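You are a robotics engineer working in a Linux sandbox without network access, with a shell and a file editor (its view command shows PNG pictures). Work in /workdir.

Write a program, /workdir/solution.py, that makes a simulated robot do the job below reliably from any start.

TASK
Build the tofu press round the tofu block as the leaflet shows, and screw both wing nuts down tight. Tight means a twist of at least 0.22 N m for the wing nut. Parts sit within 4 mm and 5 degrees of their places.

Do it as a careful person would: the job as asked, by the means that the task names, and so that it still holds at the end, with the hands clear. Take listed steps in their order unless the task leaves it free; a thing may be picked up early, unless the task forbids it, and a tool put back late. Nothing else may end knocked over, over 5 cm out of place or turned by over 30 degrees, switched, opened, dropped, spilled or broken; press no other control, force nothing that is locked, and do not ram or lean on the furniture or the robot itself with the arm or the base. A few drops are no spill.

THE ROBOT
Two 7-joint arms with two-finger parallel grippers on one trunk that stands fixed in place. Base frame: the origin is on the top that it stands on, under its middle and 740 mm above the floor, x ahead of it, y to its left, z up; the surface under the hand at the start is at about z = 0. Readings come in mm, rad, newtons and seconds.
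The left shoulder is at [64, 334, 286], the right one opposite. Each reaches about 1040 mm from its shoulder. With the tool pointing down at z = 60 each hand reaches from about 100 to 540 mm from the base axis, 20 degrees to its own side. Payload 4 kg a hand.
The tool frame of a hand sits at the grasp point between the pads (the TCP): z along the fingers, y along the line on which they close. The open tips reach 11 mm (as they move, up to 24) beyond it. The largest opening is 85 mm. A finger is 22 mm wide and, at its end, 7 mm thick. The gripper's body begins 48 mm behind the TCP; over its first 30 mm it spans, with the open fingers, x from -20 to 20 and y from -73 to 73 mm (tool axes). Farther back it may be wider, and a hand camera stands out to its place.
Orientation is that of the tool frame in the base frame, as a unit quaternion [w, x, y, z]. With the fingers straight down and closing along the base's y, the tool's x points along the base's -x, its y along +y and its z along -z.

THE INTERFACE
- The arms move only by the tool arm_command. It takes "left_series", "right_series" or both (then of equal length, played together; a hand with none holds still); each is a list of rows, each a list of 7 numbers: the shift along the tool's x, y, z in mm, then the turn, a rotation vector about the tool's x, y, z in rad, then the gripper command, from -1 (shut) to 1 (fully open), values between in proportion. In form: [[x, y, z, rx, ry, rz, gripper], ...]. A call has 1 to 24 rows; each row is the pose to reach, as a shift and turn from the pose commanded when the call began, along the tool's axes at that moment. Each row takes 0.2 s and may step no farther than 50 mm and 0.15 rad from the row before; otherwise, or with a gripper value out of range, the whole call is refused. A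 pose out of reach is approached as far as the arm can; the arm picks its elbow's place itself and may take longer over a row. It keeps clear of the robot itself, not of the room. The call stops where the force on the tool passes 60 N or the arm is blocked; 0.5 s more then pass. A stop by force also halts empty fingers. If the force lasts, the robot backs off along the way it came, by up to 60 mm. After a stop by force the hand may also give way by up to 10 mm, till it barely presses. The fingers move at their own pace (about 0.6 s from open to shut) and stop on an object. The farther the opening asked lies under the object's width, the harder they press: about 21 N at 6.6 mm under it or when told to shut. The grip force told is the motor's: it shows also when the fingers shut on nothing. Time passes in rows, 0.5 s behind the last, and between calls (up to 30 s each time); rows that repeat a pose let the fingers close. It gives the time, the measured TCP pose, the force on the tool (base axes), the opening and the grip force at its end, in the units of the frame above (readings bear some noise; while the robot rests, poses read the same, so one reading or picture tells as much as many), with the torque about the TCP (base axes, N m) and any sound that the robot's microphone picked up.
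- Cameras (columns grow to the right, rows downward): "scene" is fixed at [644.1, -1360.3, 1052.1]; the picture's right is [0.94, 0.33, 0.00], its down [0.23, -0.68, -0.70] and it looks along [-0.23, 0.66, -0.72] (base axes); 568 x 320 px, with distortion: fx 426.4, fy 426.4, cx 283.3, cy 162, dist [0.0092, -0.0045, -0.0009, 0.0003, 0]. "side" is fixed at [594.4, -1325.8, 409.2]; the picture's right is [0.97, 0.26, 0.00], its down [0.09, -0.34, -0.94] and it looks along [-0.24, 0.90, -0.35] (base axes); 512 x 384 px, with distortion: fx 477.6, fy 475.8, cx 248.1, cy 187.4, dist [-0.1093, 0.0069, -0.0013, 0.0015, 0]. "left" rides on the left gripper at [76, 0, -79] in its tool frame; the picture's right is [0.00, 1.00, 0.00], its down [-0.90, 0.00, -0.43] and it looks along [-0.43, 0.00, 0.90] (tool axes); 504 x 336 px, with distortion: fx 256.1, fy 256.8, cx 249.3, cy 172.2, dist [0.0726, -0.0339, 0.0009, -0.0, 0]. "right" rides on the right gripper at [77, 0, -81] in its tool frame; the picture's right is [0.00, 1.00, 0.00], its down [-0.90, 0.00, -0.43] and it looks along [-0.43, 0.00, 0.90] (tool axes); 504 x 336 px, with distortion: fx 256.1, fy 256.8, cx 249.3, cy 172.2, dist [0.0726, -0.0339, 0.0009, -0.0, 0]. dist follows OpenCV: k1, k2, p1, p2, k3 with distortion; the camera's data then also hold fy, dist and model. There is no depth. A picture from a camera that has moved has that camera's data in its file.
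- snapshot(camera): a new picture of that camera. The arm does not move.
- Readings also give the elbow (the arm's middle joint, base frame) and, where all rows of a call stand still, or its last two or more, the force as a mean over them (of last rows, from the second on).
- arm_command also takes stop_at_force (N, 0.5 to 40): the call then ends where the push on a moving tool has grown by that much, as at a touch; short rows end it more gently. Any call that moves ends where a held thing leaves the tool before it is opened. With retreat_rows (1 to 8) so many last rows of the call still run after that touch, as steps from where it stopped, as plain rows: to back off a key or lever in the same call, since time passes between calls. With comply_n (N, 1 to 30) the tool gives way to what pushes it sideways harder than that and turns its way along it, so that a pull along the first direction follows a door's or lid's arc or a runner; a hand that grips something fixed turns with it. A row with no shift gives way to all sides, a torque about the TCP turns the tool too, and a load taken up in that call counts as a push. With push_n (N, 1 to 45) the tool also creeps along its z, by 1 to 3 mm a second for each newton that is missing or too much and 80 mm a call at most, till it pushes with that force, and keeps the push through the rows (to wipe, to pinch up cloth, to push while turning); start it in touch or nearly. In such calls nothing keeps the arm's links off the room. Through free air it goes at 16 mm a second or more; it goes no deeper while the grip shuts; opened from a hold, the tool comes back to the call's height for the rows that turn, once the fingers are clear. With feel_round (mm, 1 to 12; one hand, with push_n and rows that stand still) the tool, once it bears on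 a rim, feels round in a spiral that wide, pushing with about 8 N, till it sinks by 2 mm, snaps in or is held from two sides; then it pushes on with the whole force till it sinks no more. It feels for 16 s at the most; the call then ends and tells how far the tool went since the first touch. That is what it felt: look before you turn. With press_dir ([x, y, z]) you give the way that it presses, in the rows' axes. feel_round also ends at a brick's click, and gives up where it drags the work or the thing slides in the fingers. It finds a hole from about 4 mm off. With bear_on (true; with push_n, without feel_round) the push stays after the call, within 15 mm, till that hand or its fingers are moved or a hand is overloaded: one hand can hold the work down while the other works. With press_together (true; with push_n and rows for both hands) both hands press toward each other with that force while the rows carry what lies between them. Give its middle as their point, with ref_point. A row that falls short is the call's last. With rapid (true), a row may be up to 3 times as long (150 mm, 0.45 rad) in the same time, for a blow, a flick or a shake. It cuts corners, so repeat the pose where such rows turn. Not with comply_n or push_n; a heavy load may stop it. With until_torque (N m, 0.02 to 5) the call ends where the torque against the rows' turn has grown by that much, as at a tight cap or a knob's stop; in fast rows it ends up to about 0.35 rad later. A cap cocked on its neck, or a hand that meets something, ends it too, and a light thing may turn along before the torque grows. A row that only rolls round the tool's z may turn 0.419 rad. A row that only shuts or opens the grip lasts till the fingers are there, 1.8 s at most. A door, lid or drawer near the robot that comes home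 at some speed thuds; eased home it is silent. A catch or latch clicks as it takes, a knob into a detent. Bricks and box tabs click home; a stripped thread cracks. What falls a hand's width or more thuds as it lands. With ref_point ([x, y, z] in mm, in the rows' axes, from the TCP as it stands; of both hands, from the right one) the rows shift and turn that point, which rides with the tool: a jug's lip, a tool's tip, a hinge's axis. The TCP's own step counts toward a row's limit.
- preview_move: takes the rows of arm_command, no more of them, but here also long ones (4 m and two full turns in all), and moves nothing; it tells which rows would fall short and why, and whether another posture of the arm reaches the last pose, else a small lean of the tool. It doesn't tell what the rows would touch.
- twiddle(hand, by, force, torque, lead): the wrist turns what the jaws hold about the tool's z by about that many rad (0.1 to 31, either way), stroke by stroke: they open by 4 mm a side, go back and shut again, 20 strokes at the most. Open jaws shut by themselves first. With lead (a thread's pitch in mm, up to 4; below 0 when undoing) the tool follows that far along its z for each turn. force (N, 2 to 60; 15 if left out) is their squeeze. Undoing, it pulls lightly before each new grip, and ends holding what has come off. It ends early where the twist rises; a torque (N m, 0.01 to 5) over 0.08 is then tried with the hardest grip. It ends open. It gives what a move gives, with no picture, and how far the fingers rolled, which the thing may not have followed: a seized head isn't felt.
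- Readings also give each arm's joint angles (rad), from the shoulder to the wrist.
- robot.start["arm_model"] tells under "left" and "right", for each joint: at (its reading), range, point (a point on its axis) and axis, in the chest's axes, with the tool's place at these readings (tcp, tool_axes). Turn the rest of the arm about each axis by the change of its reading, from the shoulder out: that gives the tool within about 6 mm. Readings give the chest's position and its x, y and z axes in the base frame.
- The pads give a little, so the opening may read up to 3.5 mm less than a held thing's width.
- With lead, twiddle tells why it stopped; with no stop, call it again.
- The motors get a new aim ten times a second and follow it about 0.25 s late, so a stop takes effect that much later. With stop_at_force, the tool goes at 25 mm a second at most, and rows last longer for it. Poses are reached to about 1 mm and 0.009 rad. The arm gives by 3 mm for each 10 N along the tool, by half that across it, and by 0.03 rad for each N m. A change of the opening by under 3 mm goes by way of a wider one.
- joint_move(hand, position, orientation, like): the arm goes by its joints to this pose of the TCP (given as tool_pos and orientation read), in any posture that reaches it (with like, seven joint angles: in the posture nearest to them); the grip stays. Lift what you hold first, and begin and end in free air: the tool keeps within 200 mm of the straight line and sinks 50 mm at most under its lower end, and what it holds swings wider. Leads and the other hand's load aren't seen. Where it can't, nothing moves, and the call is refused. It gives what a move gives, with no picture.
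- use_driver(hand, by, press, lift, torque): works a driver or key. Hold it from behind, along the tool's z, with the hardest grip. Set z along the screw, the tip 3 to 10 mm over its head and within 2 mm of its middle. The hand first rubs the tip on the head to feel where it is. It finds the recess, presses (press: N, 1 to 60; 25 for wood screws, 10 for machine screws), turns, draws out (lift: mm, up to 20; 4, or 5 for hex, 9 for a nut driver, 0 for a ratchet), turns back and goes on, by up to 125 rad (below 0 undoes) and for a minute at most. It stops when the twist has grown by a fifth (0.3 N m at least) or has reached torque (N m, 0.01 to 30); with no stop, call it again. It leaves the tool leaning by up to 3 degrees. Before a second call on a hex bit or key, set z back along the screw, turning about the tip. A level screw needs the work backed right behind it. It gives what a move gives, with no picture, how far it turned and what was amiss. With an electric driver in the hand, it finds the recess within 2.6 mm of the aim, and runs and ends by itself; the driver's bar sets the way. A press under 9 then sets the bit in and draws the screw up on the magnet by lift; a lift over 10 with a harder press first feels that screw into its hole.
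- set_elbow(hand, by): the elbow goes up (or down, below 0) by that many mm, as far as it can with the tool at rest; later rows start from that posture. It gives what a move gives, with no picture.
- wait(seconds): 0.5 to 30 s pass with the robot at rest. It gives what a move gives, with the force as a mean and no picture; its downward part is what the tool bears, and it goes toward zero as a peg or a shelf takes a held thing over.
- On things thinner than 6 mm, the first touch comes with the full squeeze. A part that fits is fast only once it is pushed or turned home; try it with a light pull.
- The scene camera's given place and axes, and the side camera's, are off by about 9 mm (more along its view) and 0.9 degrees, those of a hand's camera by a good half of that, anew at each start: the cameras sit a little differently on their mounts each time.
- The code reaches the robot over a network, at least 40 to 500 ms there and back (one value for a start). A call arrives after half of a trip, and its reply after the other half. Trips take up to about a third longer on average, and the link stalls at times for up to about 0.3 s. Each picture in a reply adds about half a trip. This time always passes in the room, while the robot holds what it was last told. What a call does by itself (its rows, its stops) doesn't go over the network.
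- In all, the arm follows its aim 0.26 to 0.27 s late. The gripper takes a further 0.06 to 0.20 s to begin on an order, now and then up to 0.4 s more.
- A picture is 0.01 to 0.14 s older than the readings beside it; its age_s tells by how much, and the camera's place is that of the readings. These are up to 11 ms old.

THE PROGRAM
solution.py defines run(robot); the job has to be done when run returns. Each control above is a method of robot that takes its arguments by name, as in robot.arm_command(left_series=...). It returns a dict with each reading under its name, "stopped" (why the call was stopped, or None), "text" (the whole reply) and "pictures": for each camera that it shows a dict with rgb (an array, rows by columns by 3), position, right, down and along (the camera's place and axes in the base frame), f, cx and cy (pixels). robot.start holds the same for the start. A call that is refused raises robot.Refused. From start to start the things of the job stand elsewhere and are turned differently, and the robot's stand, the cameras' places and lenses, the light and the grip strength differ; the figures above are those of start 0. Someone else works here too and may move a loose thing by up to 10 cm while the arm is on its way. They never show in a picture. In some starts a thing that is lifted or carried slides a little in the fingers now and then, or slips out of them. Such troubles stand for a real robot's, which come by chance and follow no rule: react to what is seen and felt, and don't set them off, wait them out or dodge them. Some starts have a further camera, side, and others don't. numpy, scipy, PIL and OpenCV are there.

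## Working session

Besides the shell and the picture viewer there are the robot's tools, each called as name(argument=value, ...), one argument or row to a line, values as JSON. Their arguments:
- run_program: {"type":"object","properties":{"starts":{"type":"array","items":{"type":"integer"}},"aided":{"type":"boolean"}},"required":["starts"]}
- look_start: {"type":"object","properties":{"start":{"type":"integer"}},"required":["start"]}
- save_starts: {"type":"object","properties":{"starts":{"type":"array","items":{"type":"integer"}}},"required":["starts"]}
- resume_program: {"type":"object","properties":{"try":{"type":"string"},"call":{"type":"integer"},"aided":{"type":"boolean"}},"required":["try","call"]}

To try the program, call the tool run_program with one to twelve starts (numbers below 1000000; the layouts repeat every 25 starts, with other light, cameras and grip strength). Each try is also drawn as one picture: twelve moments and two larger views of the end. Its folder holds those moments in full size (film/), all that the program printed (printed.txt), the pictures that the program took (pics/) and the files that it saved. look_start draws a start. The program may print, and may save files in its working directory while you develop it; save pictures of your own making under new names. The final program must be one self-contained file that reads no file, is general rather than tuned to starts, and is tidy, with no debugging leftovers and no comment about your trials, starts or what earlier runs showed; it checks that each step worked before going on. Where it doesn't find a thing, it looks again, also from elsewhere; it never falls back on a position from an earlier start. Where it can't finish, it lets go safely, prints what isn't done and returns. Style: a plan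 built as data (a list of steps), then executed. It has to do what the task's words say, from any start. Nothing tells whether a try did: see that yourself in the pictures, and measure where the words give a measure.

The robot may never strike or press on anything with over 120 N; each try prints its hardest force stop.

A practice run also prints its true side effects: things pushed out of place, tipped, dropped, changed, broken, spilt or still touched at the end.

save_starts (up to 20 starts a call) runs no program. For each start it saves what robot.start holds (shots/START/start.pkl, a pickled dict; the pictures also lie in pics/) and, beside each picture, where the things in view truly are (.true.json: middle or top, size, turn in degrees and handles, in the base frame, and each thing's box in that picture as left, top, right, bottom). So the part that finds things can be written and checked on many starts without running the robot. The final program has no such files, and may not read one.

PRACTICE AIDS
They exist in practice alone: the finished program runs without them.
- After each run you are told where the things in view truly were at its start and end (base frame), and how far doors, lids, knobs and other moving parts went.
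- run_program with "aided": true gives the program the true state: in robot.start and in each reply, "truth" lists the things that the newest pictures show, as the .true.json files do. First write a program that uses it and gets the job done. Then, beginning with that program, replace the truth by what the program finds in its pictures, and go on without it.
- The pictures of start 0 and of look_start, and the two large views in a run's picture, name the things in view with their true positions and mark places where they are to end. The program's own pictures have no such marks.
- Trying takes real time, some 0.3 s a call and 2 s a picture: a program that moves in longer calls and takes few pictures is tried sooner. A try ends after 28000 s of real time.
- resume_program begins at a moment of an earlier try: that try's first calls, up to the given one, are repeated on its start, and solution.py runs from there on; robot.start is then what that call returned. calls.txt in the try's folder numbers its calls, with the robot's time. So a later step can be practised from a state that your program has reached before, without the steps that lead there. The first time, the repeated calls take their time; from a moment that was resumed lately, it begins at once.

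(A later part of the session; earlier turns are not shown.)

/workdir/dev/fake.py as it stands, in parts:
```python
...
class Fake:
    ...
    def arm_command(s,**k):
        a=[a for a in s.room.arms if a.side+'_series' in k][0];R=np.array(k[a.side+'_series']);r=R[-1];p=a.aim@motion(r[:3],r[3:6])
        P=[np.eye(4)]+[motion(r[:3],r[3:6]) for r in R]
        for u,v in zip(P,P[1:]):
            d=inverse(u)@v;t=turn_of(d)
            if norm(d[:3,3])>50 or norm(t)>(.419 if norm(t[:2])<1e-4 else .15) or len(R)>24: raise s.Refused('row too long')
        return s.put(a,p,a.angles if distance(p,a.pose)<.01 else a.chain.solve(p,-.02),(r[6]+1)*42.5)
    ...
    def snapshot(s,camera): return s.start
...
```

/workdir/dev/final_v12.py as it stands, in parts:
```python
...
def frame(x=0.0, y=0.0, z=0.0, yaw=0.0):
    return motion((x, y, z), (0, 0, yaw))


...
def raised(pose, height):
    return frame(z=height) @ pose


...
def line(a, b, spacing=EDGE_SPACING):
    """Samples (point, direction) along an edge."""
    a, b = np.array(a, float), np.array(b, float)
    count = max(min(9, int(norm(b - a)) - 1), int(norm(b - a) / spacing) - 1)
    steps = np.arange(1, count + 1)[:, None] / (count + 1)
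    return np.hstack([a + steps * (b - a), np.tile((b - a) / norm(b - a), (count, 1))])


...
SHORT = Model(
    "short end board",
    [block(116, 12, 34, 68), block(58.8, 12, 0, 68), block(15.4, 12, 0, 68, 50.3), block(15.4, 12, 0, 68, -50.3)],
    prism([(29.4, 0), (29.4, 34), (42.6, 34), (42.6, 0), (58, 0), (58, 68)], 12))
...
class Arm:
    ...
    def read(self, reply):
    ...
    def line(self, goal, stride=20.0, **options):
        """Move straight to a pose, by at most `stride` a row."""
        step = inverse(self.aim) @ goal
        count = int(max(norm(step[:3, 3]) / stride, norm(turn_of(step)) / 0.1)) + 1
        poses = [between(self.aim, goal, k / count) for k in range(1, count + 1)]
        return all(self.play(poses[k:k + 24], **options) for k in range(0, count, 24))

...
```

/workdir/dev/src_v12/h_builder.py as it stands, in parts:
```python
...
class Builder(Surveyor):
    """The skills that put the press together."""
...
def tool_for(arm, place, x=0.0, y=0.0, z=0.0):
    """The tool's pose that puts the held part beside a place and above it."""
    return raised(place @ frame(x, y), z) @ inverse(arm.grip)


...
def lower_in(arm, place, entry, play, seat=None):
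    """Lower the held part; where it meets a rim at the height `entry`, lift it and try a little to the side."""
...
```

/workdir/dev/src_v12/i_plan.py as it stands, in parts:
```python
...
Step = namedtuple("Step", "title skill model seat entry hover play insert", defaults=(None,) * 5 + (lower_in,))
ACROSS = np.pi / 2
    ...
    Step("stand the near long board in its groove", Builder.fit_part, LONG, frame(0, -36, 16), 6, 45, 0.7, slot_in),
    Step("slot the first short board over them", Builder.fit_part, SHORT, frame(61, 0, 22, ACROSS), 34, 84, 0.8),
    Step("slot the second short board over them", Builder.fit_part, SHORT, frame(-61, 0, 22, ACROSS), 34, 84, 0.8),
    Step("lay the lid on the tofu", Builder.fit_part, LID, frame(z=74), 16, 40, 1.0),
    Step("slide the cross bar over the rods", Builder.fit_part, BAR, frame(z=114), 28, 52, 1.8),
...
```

resume_program(
  try="053_start965",
  call=220,
  aided=true,
)

```text
start 965: the program ran to its end; ended at 470 s after 1 calls; force stops 0; side effects: tp end0 is still touched; picture: runs/056_start965/film.png
truly, at the start (base frame, mm): drain board middle [695.0, 160.0, 8.0], turned -38.0 degrees; tofu block middle [204.0, 79.0, 22.0], turned -90.0 degrees; long side board middle [408.0, -38.0, 43.0], turned -82.0 degrees; long side board middle [414.0, -85.0, 43.0], turned -82.0 degrees; short end board middle [396.0, 57.0, 40.0], turned -82.0 degrees; short end board middle [402.0, 10.0, 40.0], turned -82.0 degrees; pressing lid middle [534.0, 216.0, 20.0], turned -41.0 degrees; cross bar middle [838.0, 15.0, 8.0], turned -73.0 degrees; wing nut middle [841.0, 189.0, 11.0], turned 166.0 degrees; wing nut middle [598.0, 97.0, 11.0], turned -124.0 degrees; board stand middle [405.0,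 -14.0, 8.0], turned -172.0 degrees; tofu press leaflet middle [682.0, -254.0, 133.0], turned 178.0 degrees; press base middle [650.0, -20.0, 71.0], turned 180.0 degrees; oblong saucer middle [204.0, 79.0, 5.0], turned -87.0 degrees
truly, at the end (base frame, mm): drain board middle [650.0, -20.0, 30.0], turned 0.0 degrees; tofu block middle [650.0, -19.0, 56.0], turned -179.0 degrees; long side board middle [650.0, 16.0, 53.0], turned -90.0 degrees; long side board middle [650.0, -56.0, 53.0], turned -90.0 degrees; short end board middle [711.0, -20.0, 57.0], turned -180.0 degrees; short end board middle [589.0, -20.0, 56.0], turned 0.0 degrees; pressing lid middle [534.0, 216.0, 20.0], turned -41.0 degrees; cross bar middle [838.0, 15.0, 8.0], turned -73.0 degrees; wing nut middle [841.0, 189.0, 11.0], turned 166.0 degrees; wing nut middle [598.0, 97.0, 11.0], turned -124.0 degrees; press base middle [650.0, -20.0, 71.0], turned -180.0 degrees; tofu press leaflet middle [682.0, -254.0, 133.0], turned 178.0 degrees; board stand middle [405.0, -14.0, 8.0], turned -172.0 degrees
{'clock': 469.5, 'right_tool_pos': [711.1, -37.3, 101.9], 'right_orientation': [-0.107, 0.698, 0.7, 0.106], 'right_contact_force': [0.2, -0.3, 3.0], 'right_moment': [-0.24, 0.05, -0.01], 'right_opening': 12.2, 'stopped': None}
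clock: 469.5
left_tool_pos: [491.3, 368.5, 1148.5]
left_orientation: [0.318, 0.43, 0.216, 0.817]
left_contact_force: [0.1, 0.2, -0.2]
left_moment: [0.01, 0.0, 0.03]
left_opening: 66.8
left_grasp_force: 0.1
left_joint angles: [0.028, 0.049, 0.15, 0.447, -0.044, 0.508, -0.82]
left_elbow: [81.7, 336.8,
{'name': 'tofu block', 'centre': [650.0, -19.0, 56.0], 'size': [102.0, 52.0, 36.0], 'yaw': -179.0, 'tilt': 0, 'foot_top_z': [38.0, 74.0]}
{'name': 'short end board', 'centre': [711.0, -20.0, 57.0], 'size': [12.0, 116.0, 68.0], 'yaw': -180.0, 'tilt': 1, 'foot_top_z': [22.0, 92.0]}
{'name': 'short end board', 'centre': [589.0, -20.0, 56.0], 'size': [12.0, 116.0, 68.0], 'yaw': 0.0, 'tilt': 0, 'foot_top_z': [22.0, 90.0]}
{'name': 'press base', 'centre': [650.0, -20.0, 71.0], 'size': [240.0, 136.0, 142.0], 'yaw': -180.0, 'tilt': 0, 'foot_top_z': [0.0, 142.0]}
{'name': 'tofu press leaflet', 'centre': [682.0, -254.0, 133.0], 'size': [420.0, 193.0, 265.0], 'yaw': 178.0, 'tilt': 0, 'foot_top_z': [0.0, 265.0]}
```

resume_program(
  try="053_start965",
  call=221,
  aided=true,
)

```text
start 965: the program ran to its end; ended at 471 s after 1 calls; force stops 0; side effects: tp tofu is still touched; picture: runs/057_start965/film.png
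truly, at the start (base frame, mm): drain board middle [695.0, 160.0, 8.0], turned -38.0 degrees; tofu block middle [204.0, 79.0, 22.0], turned -90.0 degrees; long side board middle [408.0, -38.0, 43.0], turned -82.0 degrees; long side board middle [414.0, -85.0, 43.0], turned -82.0 degrees; short end board middle [396.0, 57.0, 40.0], turned -82.0 degrees; short end board middle [402.0, 10.0, 40.0], turned -82.0 degrees; pressing lid middle [534.0, 216.0, 20.0], turned -41.0 degrees; cross bar middle [838.0, 15.0, 8.0], turned -73.0 degrees; wing nut middle [841.0, 189.0, 11.0], turned 166.0 degrees; wing nut middle [598.0, 97.0, 11.0], turned -124.0 degrees; board stand middle [405.0, -14.0, 8.0], turned -172.0 degrees; tofu press leaflet middle [682.0, -254.0, 133.0], turned 178.0 degrees; press base middle [650.0, -20.0, 71.0], turned 180.0 degrees; oblong saucer middle [204.0, 79.0, 5.0], turned -87.0 degrees
truly, at the end (base frame, mm): drain board middle [650.0, -20.0, 30.0], turned 0.0 degrees; tofu block middle [646.0, -19.0, 56.0], turned -180.0 degrees; long side board middle [650.0, 16.0, 53.0], turned -90.0 degrees; long side board middle [650.0, -56.0, 53.0], turned -90.0 degrees; short end board middle [711.0, -20.0, 56.0], turned -180.0 degrees; short end board middle [589.0, -20.0, 56.0], turned 0.0 degrees; pressing lid middle [534.0, 216.0, 20.0], turned -41.0 degrees; cross bar middle [838.0, 15.0, 8.0], turned -73.0 degrees; wing nut middle [841.0, 189.0, 11.0], turned 166.0 degrees; wing nut middle [598.0, 97.0, 11.0], turned -124.0 degrees; press base middle [650.0, -20.0, 71.0], turned -180.0 degrees; tofu press leaflet middle [682.0, -254.0, 133.0], turned 178.0 degrees; board stand middle [405.0, -14.0, 8.0], turned -172.0 degrees
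{'clock': 470.6, 'right_tool_pos': [710.4, -37.4, 100.0], 'right_orientation': [-0.108, 0.698, 0.7, 0.106], 'right_contact_force': [-2.3, 1.3, 2.6], 'right_moment': [0.0, 0.08, -0.01], 'right_opening': 22.4, 'stopped': None}
clock: 470.6
left_tool_pos: [491.4, 368.5, 1148.5]
left_orientation: [0.318, 0.43, 0.216, 0.817]
left_contact_force: [0.1, 0.2, -0.2]
left_mean force: [0.08, 0.03, 0.2]
left_moment: [-0.01, -0.02, 0.0]
left_opening: 67.0
left_grasp_force: 0.1
left_joint angles: [0.028, 0.049, 0.15, 0.447, -0.044, 0.
{'name': 'tofu block', 'centre': [646.0, -19.0, 56.0], 'size': [102.0, 52.0, 36.0], 'yaw': -180.0, 'tilt': 0, 'foot_top_z': [38.0, 74.0]}
{'name': 'short end board', 'centre': [711.0, -20.0, 56.0], 'size': [12.0, 116.0, 68.0], 'yaw': -180.0, 'tilt': 0, 'foot_top_z': [22.0, 90.0]}
{'name': 'short end board', 'centre': [589.0, -20.0, 56.0], 'size': [12.0, 116.0, 68.0], 'yaw': 0.0, 'tilt': 0, 'foot_top_z': [22.0, 90.0]}
{'name': 'press base', 'centre': [650.0, -20.0, 71.0], 'size': [240.0, 136.0, 142.0], 'yaw': -180.0, 'tilt': 0, 'foot_top_z': [0.0, 142.0]}
{'name': 'tofu press leaflet', 'centre': [682.0, -254.0, 133.0], 'size': [420.0, 193.0, 265.0], 'yaw': 178.0, 'tilt': 0, 'foot_top_z': [0.0, 265.0]}
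```

```bash
cd /workdir && cat src/f_grasps.py; grep -n "def tip_reach" -B12 -A42 src/*.py | cut -d- -f3- | cut -c1-140
```

```text
# ------------------------------------------------------------------ grasps

# `tool` is the tool's pose on a part as the fingers close, `carried` its pose once the part is lifted.
Hold = namedtuple("Hold", "width squeeze tips span offset heel", defaults=(0, 0))
Way = namedtuple("Way", "cost hold tool carried")
Grasp = namedtuple("Grasp", "cost arm hold tool carried goal")

# Per part: the width held, how far under that the fingers are told to shut, the lowest place of their tips
# (they close along its y), how far along its x they may be shifted, where along it they sit best, and how far
# tilted pads are moved on to bring their lower corner to the part.
HOLDS = {
    DRAIN: [Hold(57, 12, frame(z=3), 24)],
    TOFU: [Hold(52, 4, frame(z=8), 18)],
    LONG: [Hold(12, 12, frame(z=59.5), 18, -9)],
    SHORT: [Hold(12, 12, frame(z=54), 18)],
    LID: [Hold(22, 12, frame(z=18), 18), Hold(72, 12, frame(z=18, yaw=np.pi / 2), 0)],
    BAR: [Hold(30, 12, frame(z=2.5), 42)],
    NUT: [Hold(46, 12, frame(z=6), 0)] + [Hold(18, 12, frame(z=3, yaw=np.pi / 2 + yaw), 0) for yaw in (0, -0.45, 0.45)]
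    + [Hold(3, 12, frame(z=10, yaw=np.pi / 2), 0, offset) for offset in (-21, 21)],
}
# Parts that fall upright when let go tipped: the axis that they tip about, and an angle at which they fall over.
SELF_RIGHTING = {NUT: (1, 1.15), LID: (0, 2.55)}
NUT_OVERTURNED = (1.7, 2.2, 2.6)    # tilts from which a nut that stands on its wings falls on its side
FINGER_ROOM = 10        # the fingers come and go this much wider than the part
LEANS = (0, -0.12, 0.12, -0.18, 0.18, -0.26, 0.26)      # of the hand, sideways, for what lies far out or askew
HOVER = 45.0
REACH_IN = 80.0         # fingers that drag a part come in aslant from this far back
AMPLE_GAP, LEAST_GAP = 7.0, 1.5


def ways_of(holds, leans=(0,)):
    """The ways to set the tool on a part, plainest first."""
    ways = []
    for (rank, hold), flip, tilt, lean in product(enumerate(holds), (0, np.pi), np.arange(-5, 6) * 0.13, leans):
        for offset in (0,) if lean else np.arange(-hold.span, hold.span + 1, 6):
            height = 11 * abs(np.sin(tilt)) + abs(lean) * (hold.width / 2 + 5)
            ahead = hold.offset + offset + 7 * np.tan(tilt) + hold.heel * np.sign(tilt)
            tips = hold.tips @ frame(yaw=flip) @ frame(ahead, 0, height)
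            pads = tips @ FINGERS_DOWN @ motion(rotation=(0, tilt, 0)) @ frame(z=-7)
            poses = (pads @ motion(rotation=(angle, 0, 0)) @ frame(z=7 - tip_reach(hold.width)) for angle in (lean, 0))
            ways.append(Way(4 * abs(tilt) + abs(offset) / 8 + 40 * abs(lean) + 3 * rank, hold, *poses))
    return sorted(ways, key=lambda way: way.cost)


def drawn_back(tool, length):
    """The tool's pose higher up in the plane of its pads."""
    up = np.cross(tool[:3, 1], np.cross((0, 0, 1), tool[:3, 1]))
    return motion(length * up / norm(up)) @ tool


def hand_gap(room, arm, body, opening, pose, rise, exits=(0, HOVER)):
    """The gap round a hand that comes to a pose from `rise` back; below zero if it cannot.

    The hand also needs room to go straight up from where it is drawn back by each of the `exits`.
    """
    def outline_at(length):
        return placed(drawn_back(pose, length), hand_spheres(opening, 16.0))

    if pose[2, 2] > -0.48:
        return -1
    postures = [arm.chain.solve(drawn_back(pose, length), 0.1) for length in (0, rise)]
    if any(angles is None for angles in postures) or np.abs(postures[0] - postures[1]).max() > 1.2:
        return -1
    hand, obstacles = placed(pose, hand_spheres(opening, 6.0)), room.obstacles(body)
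    if hand[:, 2].min() < 1:
        return -1
    tall, low = ([other for other in obstacles if other.model.tall == kind] for kind in (True, False))
    swept, links = [outline_at(length) for length in (0, 15, 40, 80)], [arm.links(angles) for angles in postures]
    gap = clearance(np.vstack(swept), tall, clearance(np.vstack(links), [*obstacles, room.table], 3 * AMPLE_GAP))
    above = np.vstack([spheres + (0, 0, z, 0) for spheres in map(outline_at, exits) for z in range(16, 120, 16)])
    return clearance(np.vstack([hand, *swept[1:3], above[above[:, 2] < ROD_TOP]]), low, gap / 3)


def snags(body, opening, pose):
    """Whether the open hand would catch on a part itself, on its way down to a pose or up from it."""
    swept = [placed(drawn_back(pose, height), hand_spheres(opening, 6.0)) for height in (10, 22, 36)]
    return clearance(np.vstack(swept), [body], 1) < 1


def best_grasp(room, body, ways, goals, rise, enough=None):
    """The plainest grasp with room to take a part to a goal, or the first that is plain `enough`; else None."""
    def strain(place, grip, height):
        pose, opening = place @ grip, hold.width + FINGER_ROOM
        gap = hand_gap(room, arm, body, opening, pose, height)
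        if gap < LEAST_GAP or keeled(place) and snags(Body(body.model, place), opening, pose):
            return np.inf
        return 14 / gap - 14 / AMPLE_GAP + 8 * max(0, 2.48 - tilt_of(pose)) + 4 * room.failures_near(arm, pose)

    best, limit = None, enough or np.inf
    for (cost, hold, tool, carried), arm in product(ways, room.arms):
        cost += 0 if arm.mount.known else 2
        cost += strain(body.pose, tool, HOVER) if cost < limit else 0
        for goal in goals:
            if cost < limit - 0.1 and (total := cost + strain(goal, carried, rise)) < limit:
                sweep, *_, roll = np.abs(arm.chain.solve(goal @ carried) - arm.chain.solve(body.pose @ tool))
                total += 0.2 * sweep + 0.05 * roll
                if total < limit:
                    best, limit = Grasp(total, arm, hold, tool, carried, goal), 0 if enough else total
    return best


def keeled(pose):
    return tilt_of(pose) > 0.5


def ways_round(model, holds):
    """The ways for holds at which the open hand keeps clear of the part itself."""
    hand, body = hand_spheres(holds[0].width + FINGER_ROOM, 6.0), Body(model, frame())
    return [way for way in ways_of(holds) if clearance(placed(way.tool, hand), [body], 2) >= 2]


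@lru_cache(None)
def ways_across(model, axis, top, sense):
    """The ways to pinch a part along one of its axes, coming down on one end of another."""
    across, upward, ways = np.eye(3)[axis], sense * np.eye(3)[top], []
    for box in model.boxes if model is LID else [model.bounds]:
        axes = np.column_stack([np.cross(across, upward), across, upward])
        length, width, height = np.rint(np.abs((box[3:] - box[:3]) @ axes))
        face = motion((box[:3] + box[3:] + height * upward) / 2, turn_of(axes))
        if width + FINGER_ROOM <= FULL_OPENING:
            squeeze, depths = 4 if model is TOFU else 20, np.minimum(height - (1.5, 4, 6.5), (28, 20, 13))
            ways += ways_round(model, [Hold(width, squeeze, face @ frame(z=-z), 6 * (length // 20)) for z in depths])
    return ways


def ways_on_wings(nut):
    """The ways to pinch a nut that has keeled over: by both wing tips, or across the breadth of one wing."""
    def tips_at(point, across, lift):
        heading = nut.pose[:3, :3] @ across
        return inverse(nut.pose) @ frame(*apply(nut.pose, point)[:2], floor + lift, np.arctan2(-heading[0], heading[1]))

    floor = max(apply(nut.pose, nut.shape.edges[:, :3])[:, 2].min(), 0)
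    ways = ways_round(NUT, [Hold(46, 20, tips_at((0, 0, 17.5), (0, 1, 0), lift), 0, heel=3) for lift in (0, 2)])
    for side in (-1, 1) if abs(nut.pose[2, 0]) > 0.75 else ():
        for way in ways_of([Hold(10, 10, tips_at((0, 20 * side, 18.4), (0, -0.75 * side, 0.66), 2), 0)]):
            aside, _, depth = apply(inverse(way.tool), (0, 16.7 * side, 14.6))
            if abs(aside) < 9 and depth < tip_reach(10):        # the pads cover the wing's middle
                ways.append(way._replace(cost=way.cost + 6))
    return ways


def righting_ways(body):
    """The ways to pinch a part that has keeled over."""
    if body.model is NUT:
        return ways_on_wings(body)
    up = body.pose[2, :3]
    ways = [ways_across(body.model, axis, top, np.sign(up[top]))
            for axis, top in permutations(range(3), 2) if abs(up[top]) > 0.45]
    return sorted(sum(ways, []), key=lambda way: way.cost)


def relay_grasp(room, body, goals=(), rise=HOVER):
    """A grasp that takes a part to a free spot on the table from which it is easier to get to a goal, or None."""
    def resting(*rotations):
        rests, points = [motion(rotation=rotation) for rotation in rotations], body.model.spheres(16.0)[:, :3]
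        rests = [raised(rest, -apply(rest, points)[:, 2].min() if tilt_of(rest) else 0) for rest in rests]
        return [frame(*spot, k * np.pi / 4) @ rest for spot, k, rest in product(spots, range(8), rests)]

    def stops(axis=0, angle=0.0):
        return resting(*(way * np.eye(3)[axis] for way in {angle, -angle}))

    def leading_to(targets, poses, height, enough, ways=None):
        start, chosen = body.pose, []
        for pose in poses:
            body.pose = pose
            if len(chosen) < 24 and best_grasp(room, body, ways or righting_ways(body)[:60], targets, height, enough):
                chosen.append(pose)
        body.pose = start
        return chosen

    def choices():
        upright = stops()
        if goals:
            upright = leading_to(goals, upright, rise, 3.5, plain) or leading_to(goals, upright, rise, 12, plain)
        yield ways_of(HOLDS[body.model], LEANS), upright
        if keeled(body.pose):
            ways, (axis, lying) = righting_ways(body), SELF_RIGHTING.get(body.model, (0, np.pi / 2))
            if body.model in SELF_RIGHTING:
                stages = [stops(axis, angle) for angle in (0.2, 0.4, 0.55, 0.7)]
            else:
                stages = [leading_to(upright, stops(1, np.pi / 2), HOVER, 9, plain) + upright]
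            yield from product([ways], stages)
            yield ways, leading_to(stages[-1][:48], stops(axis, lying), HOVER, 9) or stops(axis, lying)
            if body.model is NUT:
                yield from ((ways, stops(axis, angle)) for angle in NUT_OVERTURNED)
            yield ways, resting(turn_of(body.pose))

    plain, spots = ways_of(HOLDS[body.model]), []
    for spot in sorted(room.spots, key=lambda spot: norm(spot - room.base.pose[:3, 3])):
        if len(spots) < 14 and all(norm(spot - other) > 85 for other in (body.pose[:3, 3], *spots)):
            if clearance(np.array([(*spot, norm(body.model.bounds[:2]))]), room.obstacles(body), 25) >= 25:
                spots.append(spot)
    grasps = filter(None, (best_grasp(room, body, ways, poses, HOVER) for ways, poses in choices()))
    return next((grasp for grasp in grasps if room.failures_near(grasp.arm, body.pose @ grasp.tool) < 2.5), None)


def fingers_on(room, body, point):
    """The arms and poses, most upright first, in which the shut fingers have room to bear on a point of a part."""
    top, slants = (*point[:2], *tops(point[None], body.pose, body.shape.boxes)), np.arange(-4, 5) * 0.2
    for (lean, tilt), yaw in product(sorted(product(slants, slants), key=norm), np.arange(12) * np.pi / 6):
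        tips = frame(*top, yaw_of(body.pose) + yaw) @ FINGERS_DOWN @ motion(rotation=(lean, tilt, 0))
        pose = raised(tips, np.abs(tips[2, :2]) @ (11, 7)) @ frame(z=-tip_reach(0))
        if clearance(placed(raised(pose, 10), hand_spheres(0, 6.0)), [body], 1) >= 1:
            for arm in room.arms:
                if room.failures_near(arm, pose) < 1 and hand_gap(room, arm, body, 0, pose, REACH_IN, [REACH_IN]) > 3:
                    yield arm, pose


def best_drag(room, body):
    """An arm, a pose of its shut fingers on top of a part, and a shift that takes the part into the open."""
    def gap_at(shift):
        return clearance(placed(motion(shift) @ body.pose, body.shape.spheres(6.0)), room.obstacles(body), 40)

    middle, shifts = body.middle(), []
    for heading, length in product(yaw_of(room.base.pose) + np.arange(16) * np.pi / 8, (30, 50, 80)):
        shift = length * frame(yaw=heading)[:3, 0]
        gaps = [gap_at(share * shift) for share in np.linspace(0, 1, 9)]
        if min(gaps) > min(gaps[0], 1) - 0.5:
            shifts.append((0.1 * length + 0.15 * norm(middle + shift - room.base.middle()) - gaps[-1], shift))
    shifts.sort(key=lambda entry: entry[0])
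    for point in (middle, *apply(body.pose, (body.model.boxes[1:, :3] + body.model.boxes[1:, 3:]) / 2)):
        for (_, shift), (arm, pose) in product(shifts, fingers_on(room, body, point)):
            if all(hand_gap(room, arm, body, 0, motion(share * shift) @ pose, HOVER, [length]) > 3
                   for share, length in ((1, HOVER), (0.5, REACH_IN), (0.2, REACH_IN))):
                return arm, pose, shift
    raise Trouble(f"no hand has room to take the {body.model.name}")


    "trunk", [block(96, 96, 0, 110), (-110, -40, 60, 60, 40, 125), block(50, 50, 0, 450), block(50, 50, 450, 1400)])
PEDESTAL = Model("arm's foot", [block(96, 60, 0, 290), block(60, 96, 0, 290), block(80, 80, 0, 290)])


# -------------------------------------------------------------------- hand

FULL_OPENING = 85.0
FINGERS_DOWN = motion(rotation=(np.pi, 0, 0))
HAND_BODY = [block(76, 56, -150, -100), block(56, 84, -150, -100), (-60, -20, -132, -30, 20, -86),
             (35, -12, -135, 70, 12, -100), (64, -24, -125, 104, 24, -78), (35, -48, -200, 88, 48, -140)]


src/a_geometry.py:304:def tip_reach(opening):
    """How far the finger tips stand beyond the TCP."""
    return np.sqrt(57.5 ** 2 - (opening / 2 - 5.7) ** 2) - 33.2


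@lru_cache(None)
def finger_boxes(opening):
    pad, tip = opening / 2, tip_reach(opening)
    crank = 0.8 * (1 - opening / FULL_OPENING) - 0.12
    knuckle = np.array([pad + 25.5, tip - 51])
    elbow = np.array([30.6 + 31.7 * np.cos(crank), 31.7 * np.sin(crank) - 83.5])
    finger = [(-11, pad, tip - 38, 11, pad + 7.5, tip), (-10, pad, tip - 42, 10, pad + 13.5, tip - 6),
              (-19.5, pad + 1, tip - 58, 19.5, pad + 14, tip - 38), (-14, pad + 1, tip - 58, 14, pad + 32, tip - 44)]
    for share in (0.25, 0.5, 0.75, 1.0):
        y, z = knuckle + share * (elbow - knuckle)
        finger.append(block(29, 17, z - 8, z + 8, y=y))
        y, z = (1 - share) * np.array([pad + 7.5, tip - 44.5]) + share * np.array([13.2, -77.5])
        finger.append(block(39, 14, z - 8, z + 8, y=y))
    mirrored = [(x0, -y1, z0, x1, -y0, z1) for x0, y0, z0, x1, y1, z1 in finger]
    return np.array(finger + mirrored + [block(40, 84, -100, -62), block(32, 50, -100, -48)])


@lru_cache(None)
def hand_spheres(opening, spacing):
    return np.vstack([skin(finger_boxes(opening), spacing), skin(HAND_BODY, spacing + 2)])
```

```bash
cd /workdir && python3 - <<'E'
import re
h=open('src/h_builder.py').read()
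h=h.rstrip('\n')+'''


def slot_over(arm, place, entry, play, seat):
    """Lower a short board over the long ones, then ease the hand up so that its fingers open clear of the tofu."""
    seated = lower_in(arm, place, entry, play)
    sunk = tool_for(arm, place, z=0.5)[2, 3] - arm.aim[2, 3]
    if seated and sunk > 0:
        arm.line(raised(arm.aim, sunk))
    return seated


'''
open('src/h_builder.py','w').write(h)
p=open('src/i_plan.py').read()
p=p.replace('''    Step("slot the first short board over them", Builder.fit_part, SHORT, frame(61, 0, 22, ACROSS), 34, 84, 0.8),
    Step("slot the second short board over them", Builder.fit_part, SHORT, frame(-61, 0, 22, ACROSS), 34, 84, 0.8),
''','''    Step("slot the first short board in", Builder.fit_part, SHORT, frame(61, 0, 22, ACROSS), 34, 84, 0.8, slot_over),
    Step("slot the second short board in", Builder.fit_part, SHORT, frame(-61, 0, 22, ACROSS), 34, 84, 0.8, slot_over),
''')
open('src/i_plan.py','w').write(p)
E
./final.sh; diff solution.py dev/final_v12.py; grep -n "def fingers(" -A12 solution.py; grep -n "def line(" -A16 solution.py
cat > dev/probe.py <<'E'
import numpy as np
from scipy.spatial.transform import Rotation as R
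def run(robot):
    s=robot.start
    def say(s):
        print({k:s[k] for k in ('right_tool_pos','right_contact_force','right_opening')})
        for t in robot.snapshot(camera='right').get('truth',[]):
            if t['name'] in ('tofu block','short end board'): print('  ',t['name'],t['centre'],t['tilt'],t['foot_top_z'])
    w,x,y,z=s['right_orientation'];up=R.from_quat([x,y,z,w]).as_matrix()[2]*3.5
    say(robot.arm_command(right_series=[[*map(float,up),0,0,0,-1]]))
    say(robot.arm_command(right_series=[[0,0,0,0,0,0,22.2/42.5-1]]*2))
E
cp dev/probe.py solution.py
```

```text
  2093  13479 108275 solution.py
2035,2043d2034
< def slot_over(arm, place, entry, play, seat):
<     """Lower a short board over the long ones, then ease the hand up so that its fingers open clear of the tofu."""
<     seated = lower_in(arm, place, entry, play)
<     sunk = tool_for(arm, place, z=0.5)[2, 3] - arm.aim[2, 3]
<     if seated and sunk > 0:
<         arm.line(raised(arm.aim, sunk))
<     return seated
< 
< 
2058,2059c2049,2050
<     Step("slot the first short board in", Builder.fit_part, SHORT, frame(61, 0, 22, ACROSS), 34, 84, 0.8, slot_over),
<     Step("slot the second short board in", Builder.fit_part, SHORT, frame(-61, 0, 22, ACROSS), 34, 84, 0.8, slot_over),
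---
>     Step("slot the first short board over them", Builder.fit_part, SHORT, frame(61, 0, 22, ACROSS), 34, 84, 0.8),
>     Step("slot the second short board over them", Builder.fit_part, SHORT, frame(-61, 0, 22, ACROSS), 34, 84, 0.8),
995:    def fingers(self, width):
996-        self.width = np.clip(width, 0, FULL_OPENING)
997-        self.play([self.aim] * 2)
998-
999-    def roll(self, angle, **options):
1000-        """Turn about the tool's own axis."""
1001-        count = min(24, int(abs(angle) / 0.15) + 1)
1002-        return self.play([self.aim @ frame(yaw=angle * (row + 1) / count) for row in range(count)], **options)
1003-
1004-    def swing(self, angles):
1005-        """Go by the joints to a posture."""
1006-        goal = self.chain.forward(angles)[2]
1007-        orientation = np.roll(Rotation.from_matrix(goal[:3, :3]).as_quat(), 1)
164:def line(a, b, spacing=EDGE_SPACING):
165-    """Samples (point, direction) along an edge."""
166-    a, b = np.array(a, float), np.array(b, float)
167-    count = max(min(9, int(norm(b - a)) - 1), int(norm(b - a) / spacing) - 1)
168-    steps = np.arange(1, count + 1)[:, None] / (count + 1)
169-    return np.hstack([a + steps * (b - a), np.tile((b - a) / norm(b - a), (count, 1))])
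170-
171-
172-def outline(corners, spacing=EDGE_SPACING):
173-    return [line(a, b, spacing) for a, b in zip(corners, np.roll(corners, -1, 0))]
174-
175-
176-def rectangle(length, width, z, x=0.0, y=0.0):
177-    signs = ((-1, -1), (1, -1), (1, 1), (-1, 1))
178-    return outline([(x + i * length / 2, y + j * width / 2, z) for i, j in signs])
179-
180-
--
984:    def line(self, goal, stride=20.0, **options):
985-        """Move straight to a pose, by at most `stride` a row."""
986-        step = inverse(self.aim) @ goal
987-        count = int(max(norm(step[:3, 3]) / stride, norm(turn_of(step)) / 0.1)) + 1
988-        poses = [between(self.aim, goal, k / count) for k in range(1, count + 1)]
989-        return all(self.play(poses[k:k + 24], **options) for k in range(0, count, 24))
990-
991-    def press(self, poses, force, **options):
992-        """Go through poses while pushing straight down."""
993-        return self.play(poses, push_n=force, press_dir=(-self.aim[2, :3]).tolist(), **options)
994-
995-    def fingers(self, width):
996-        self.width = np.clip(width, 0, FULL_OPENING)
997-        self.play([self.aim] * 2)
998-
999-    def roll(self, angle, **options):
1000-        """Turn about the tool's own axis."""
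```

resume_program(
  try="053_start965",
  call=220,
  aided=true,
)

```text
start 965: the program ran to its end; ended at 472 s after 4 calls; force stops 0; side effects: none; picture: runs/058_start965/film.png
truly, at the start (base frame, mm): drain board middle [695.0, 160.0, 8.0], turned -38.0 degrees; tofu block middle [204.0, 79.0, 22.0], turned -90.0 degrees; long side board middle [408.0, -38.0, 43.0], turned -82.0 degrees; long side board middle [414.0, -85.0, 43.0], turned -82.0 degrees; short end board middle [396.0, 57.0, 40.0], turned -82.0 degrees; short end board middle [402.0, 10.0, 40.0], turned -82.0 degrees; pressing lid middle [534.0, 216.0, 20.0], turned -41.0 degrees; cross bar middle [838.0, 15.0, 8.0], turned -73.0 degrees; wing nut middle [841.0, 189.0, 11.0], turned 166.0 degrees; wing nut middle [598.0, 97.0, 11.0], turned -124.0 degrees; board stand middle [405.0, -14.0, 8.0], turned -172.0 degrees; tofu press leaflet middle [682.0, -254.0, 133.0], turned 178.0 degrees; press base middle [650.0, -20.0, 71.0], turned 180.0 degrees; oblong saucer middle [204.0, 79.0, 5.0], turned -87.0 degrees
truly, at the end (base frame, mm): drain board middle [650.0, -20.0, 30.0], turned 0.0 degrees; tofu block middle [649.0, -19.0, 56.0], turned -180.0 degrees; long side board middle [649.0, 16.0, 53.0], turned -90.0 degrees; long side board middle [650.0, -56.0, 53.0], turned -90.0 degrees; short end board middle [710.0, -20.0, 56.0], turned -180.0 degrees; short end board middle [589.0, -20.0, 56.0], turned 0.0 degrees; pressing lid middle [534.0, 216.0, 20.0], turned -41.0 degrees; cross bar middle [838.0, 15.0, 8.0], turned -73.0 degrees; wing nut middle [841.0, 189.0, 11.0], turned 166.0 degrees; wing nut middle [598.0, 97.0, 11.0], turned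 -124.0 degrees; press base middle [650.0, -20.0, 71.0], turned -180.0 degrees; tofu press leaflet middle [682.0, -254.0, 133.0], turned 178.0 degrees; board stand middle [405.0, -14.0, 8.0], turned -172.0 degrees
{'right_tool_pos': [710.1, -37.7, 101.7], 'right_contact_force': [1.0, 1.2, -1.3], 'right_opening': 12.2}
   tofu block [649.0, -19.0, 56.0] 0 [38.0, 74.0]
   short end board [710.0, -20.0, 57.0] 1 [22.0, 92.0]
   short end board [589.0, -20.0, 56.0] 0 [22.0, 90.0]
{'right_tool_pos': [710.6, -38.3, 102.3], 'right_contact_force': [0.0, -0.2, 0.0], 'right_opening': 21.8}
   tofu block [649.0, -19.0, 56.0] 0 [38.0, 74.0]
   short end board [710.0, -20.0, 56.0] 0 [22.0, 90.0]
   short end board [589.0, -20.0, 56.0] 0 [22.0, 90.0]
```

```bash
cd /workdir && sed -i 's/sunk = tool_for(arm, place, z=0.5)/sunk = tool_for(arm, place, z=1)/' src/h_builder.py && ./final.sh && awk 'length>120' solution.py | wc -l && sed -n 2030,2048p solution.py && rm -rf dev/src_v13 && cp -r src dev/src_v13 && cp solution.py dev/final_v13.py && md5sum solution.py
```

```text
  2093  13479 108273 solution.py
0
    arm.play(poses[1:] + [tool_for(arm, place, ahead * play, 0, 0.5)], stop_at_force=10)
    arm.press([arm.aim] * 6, 6)
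    return proud(arm, place) < entry / 2 and norm(turn_of(inverse(place) @ arm.held.pose)) < 0.05


def slot_over(arm, place, entry, play, seat):
    """Lower a short board over the long ones, then ease the hand up so that its fingers open clear of the tofu."""
    seated = lower_in(arm, place, entry, play)
    sunk = tool_for(arm, place, z=1)[2, 3] - arm.aim[2, 3]
    if seated and sunk > 0:
        arm.line(raised(arm.aim, sunk))
    return seated


# -------------------------------------------------------------------- plan

# For a part: its seat in the base's frame, how far above that it meets what guides it, how far above
# it is held for a last look, how far aside it tries again, and the way it is put in.
Step = namedtuple("Step", "title skill model seat entry hover play insert", defaults=(None,) * 5 + (lower_in,))
d363f825d0638d753b76fa4f724273a7  solution.py
```

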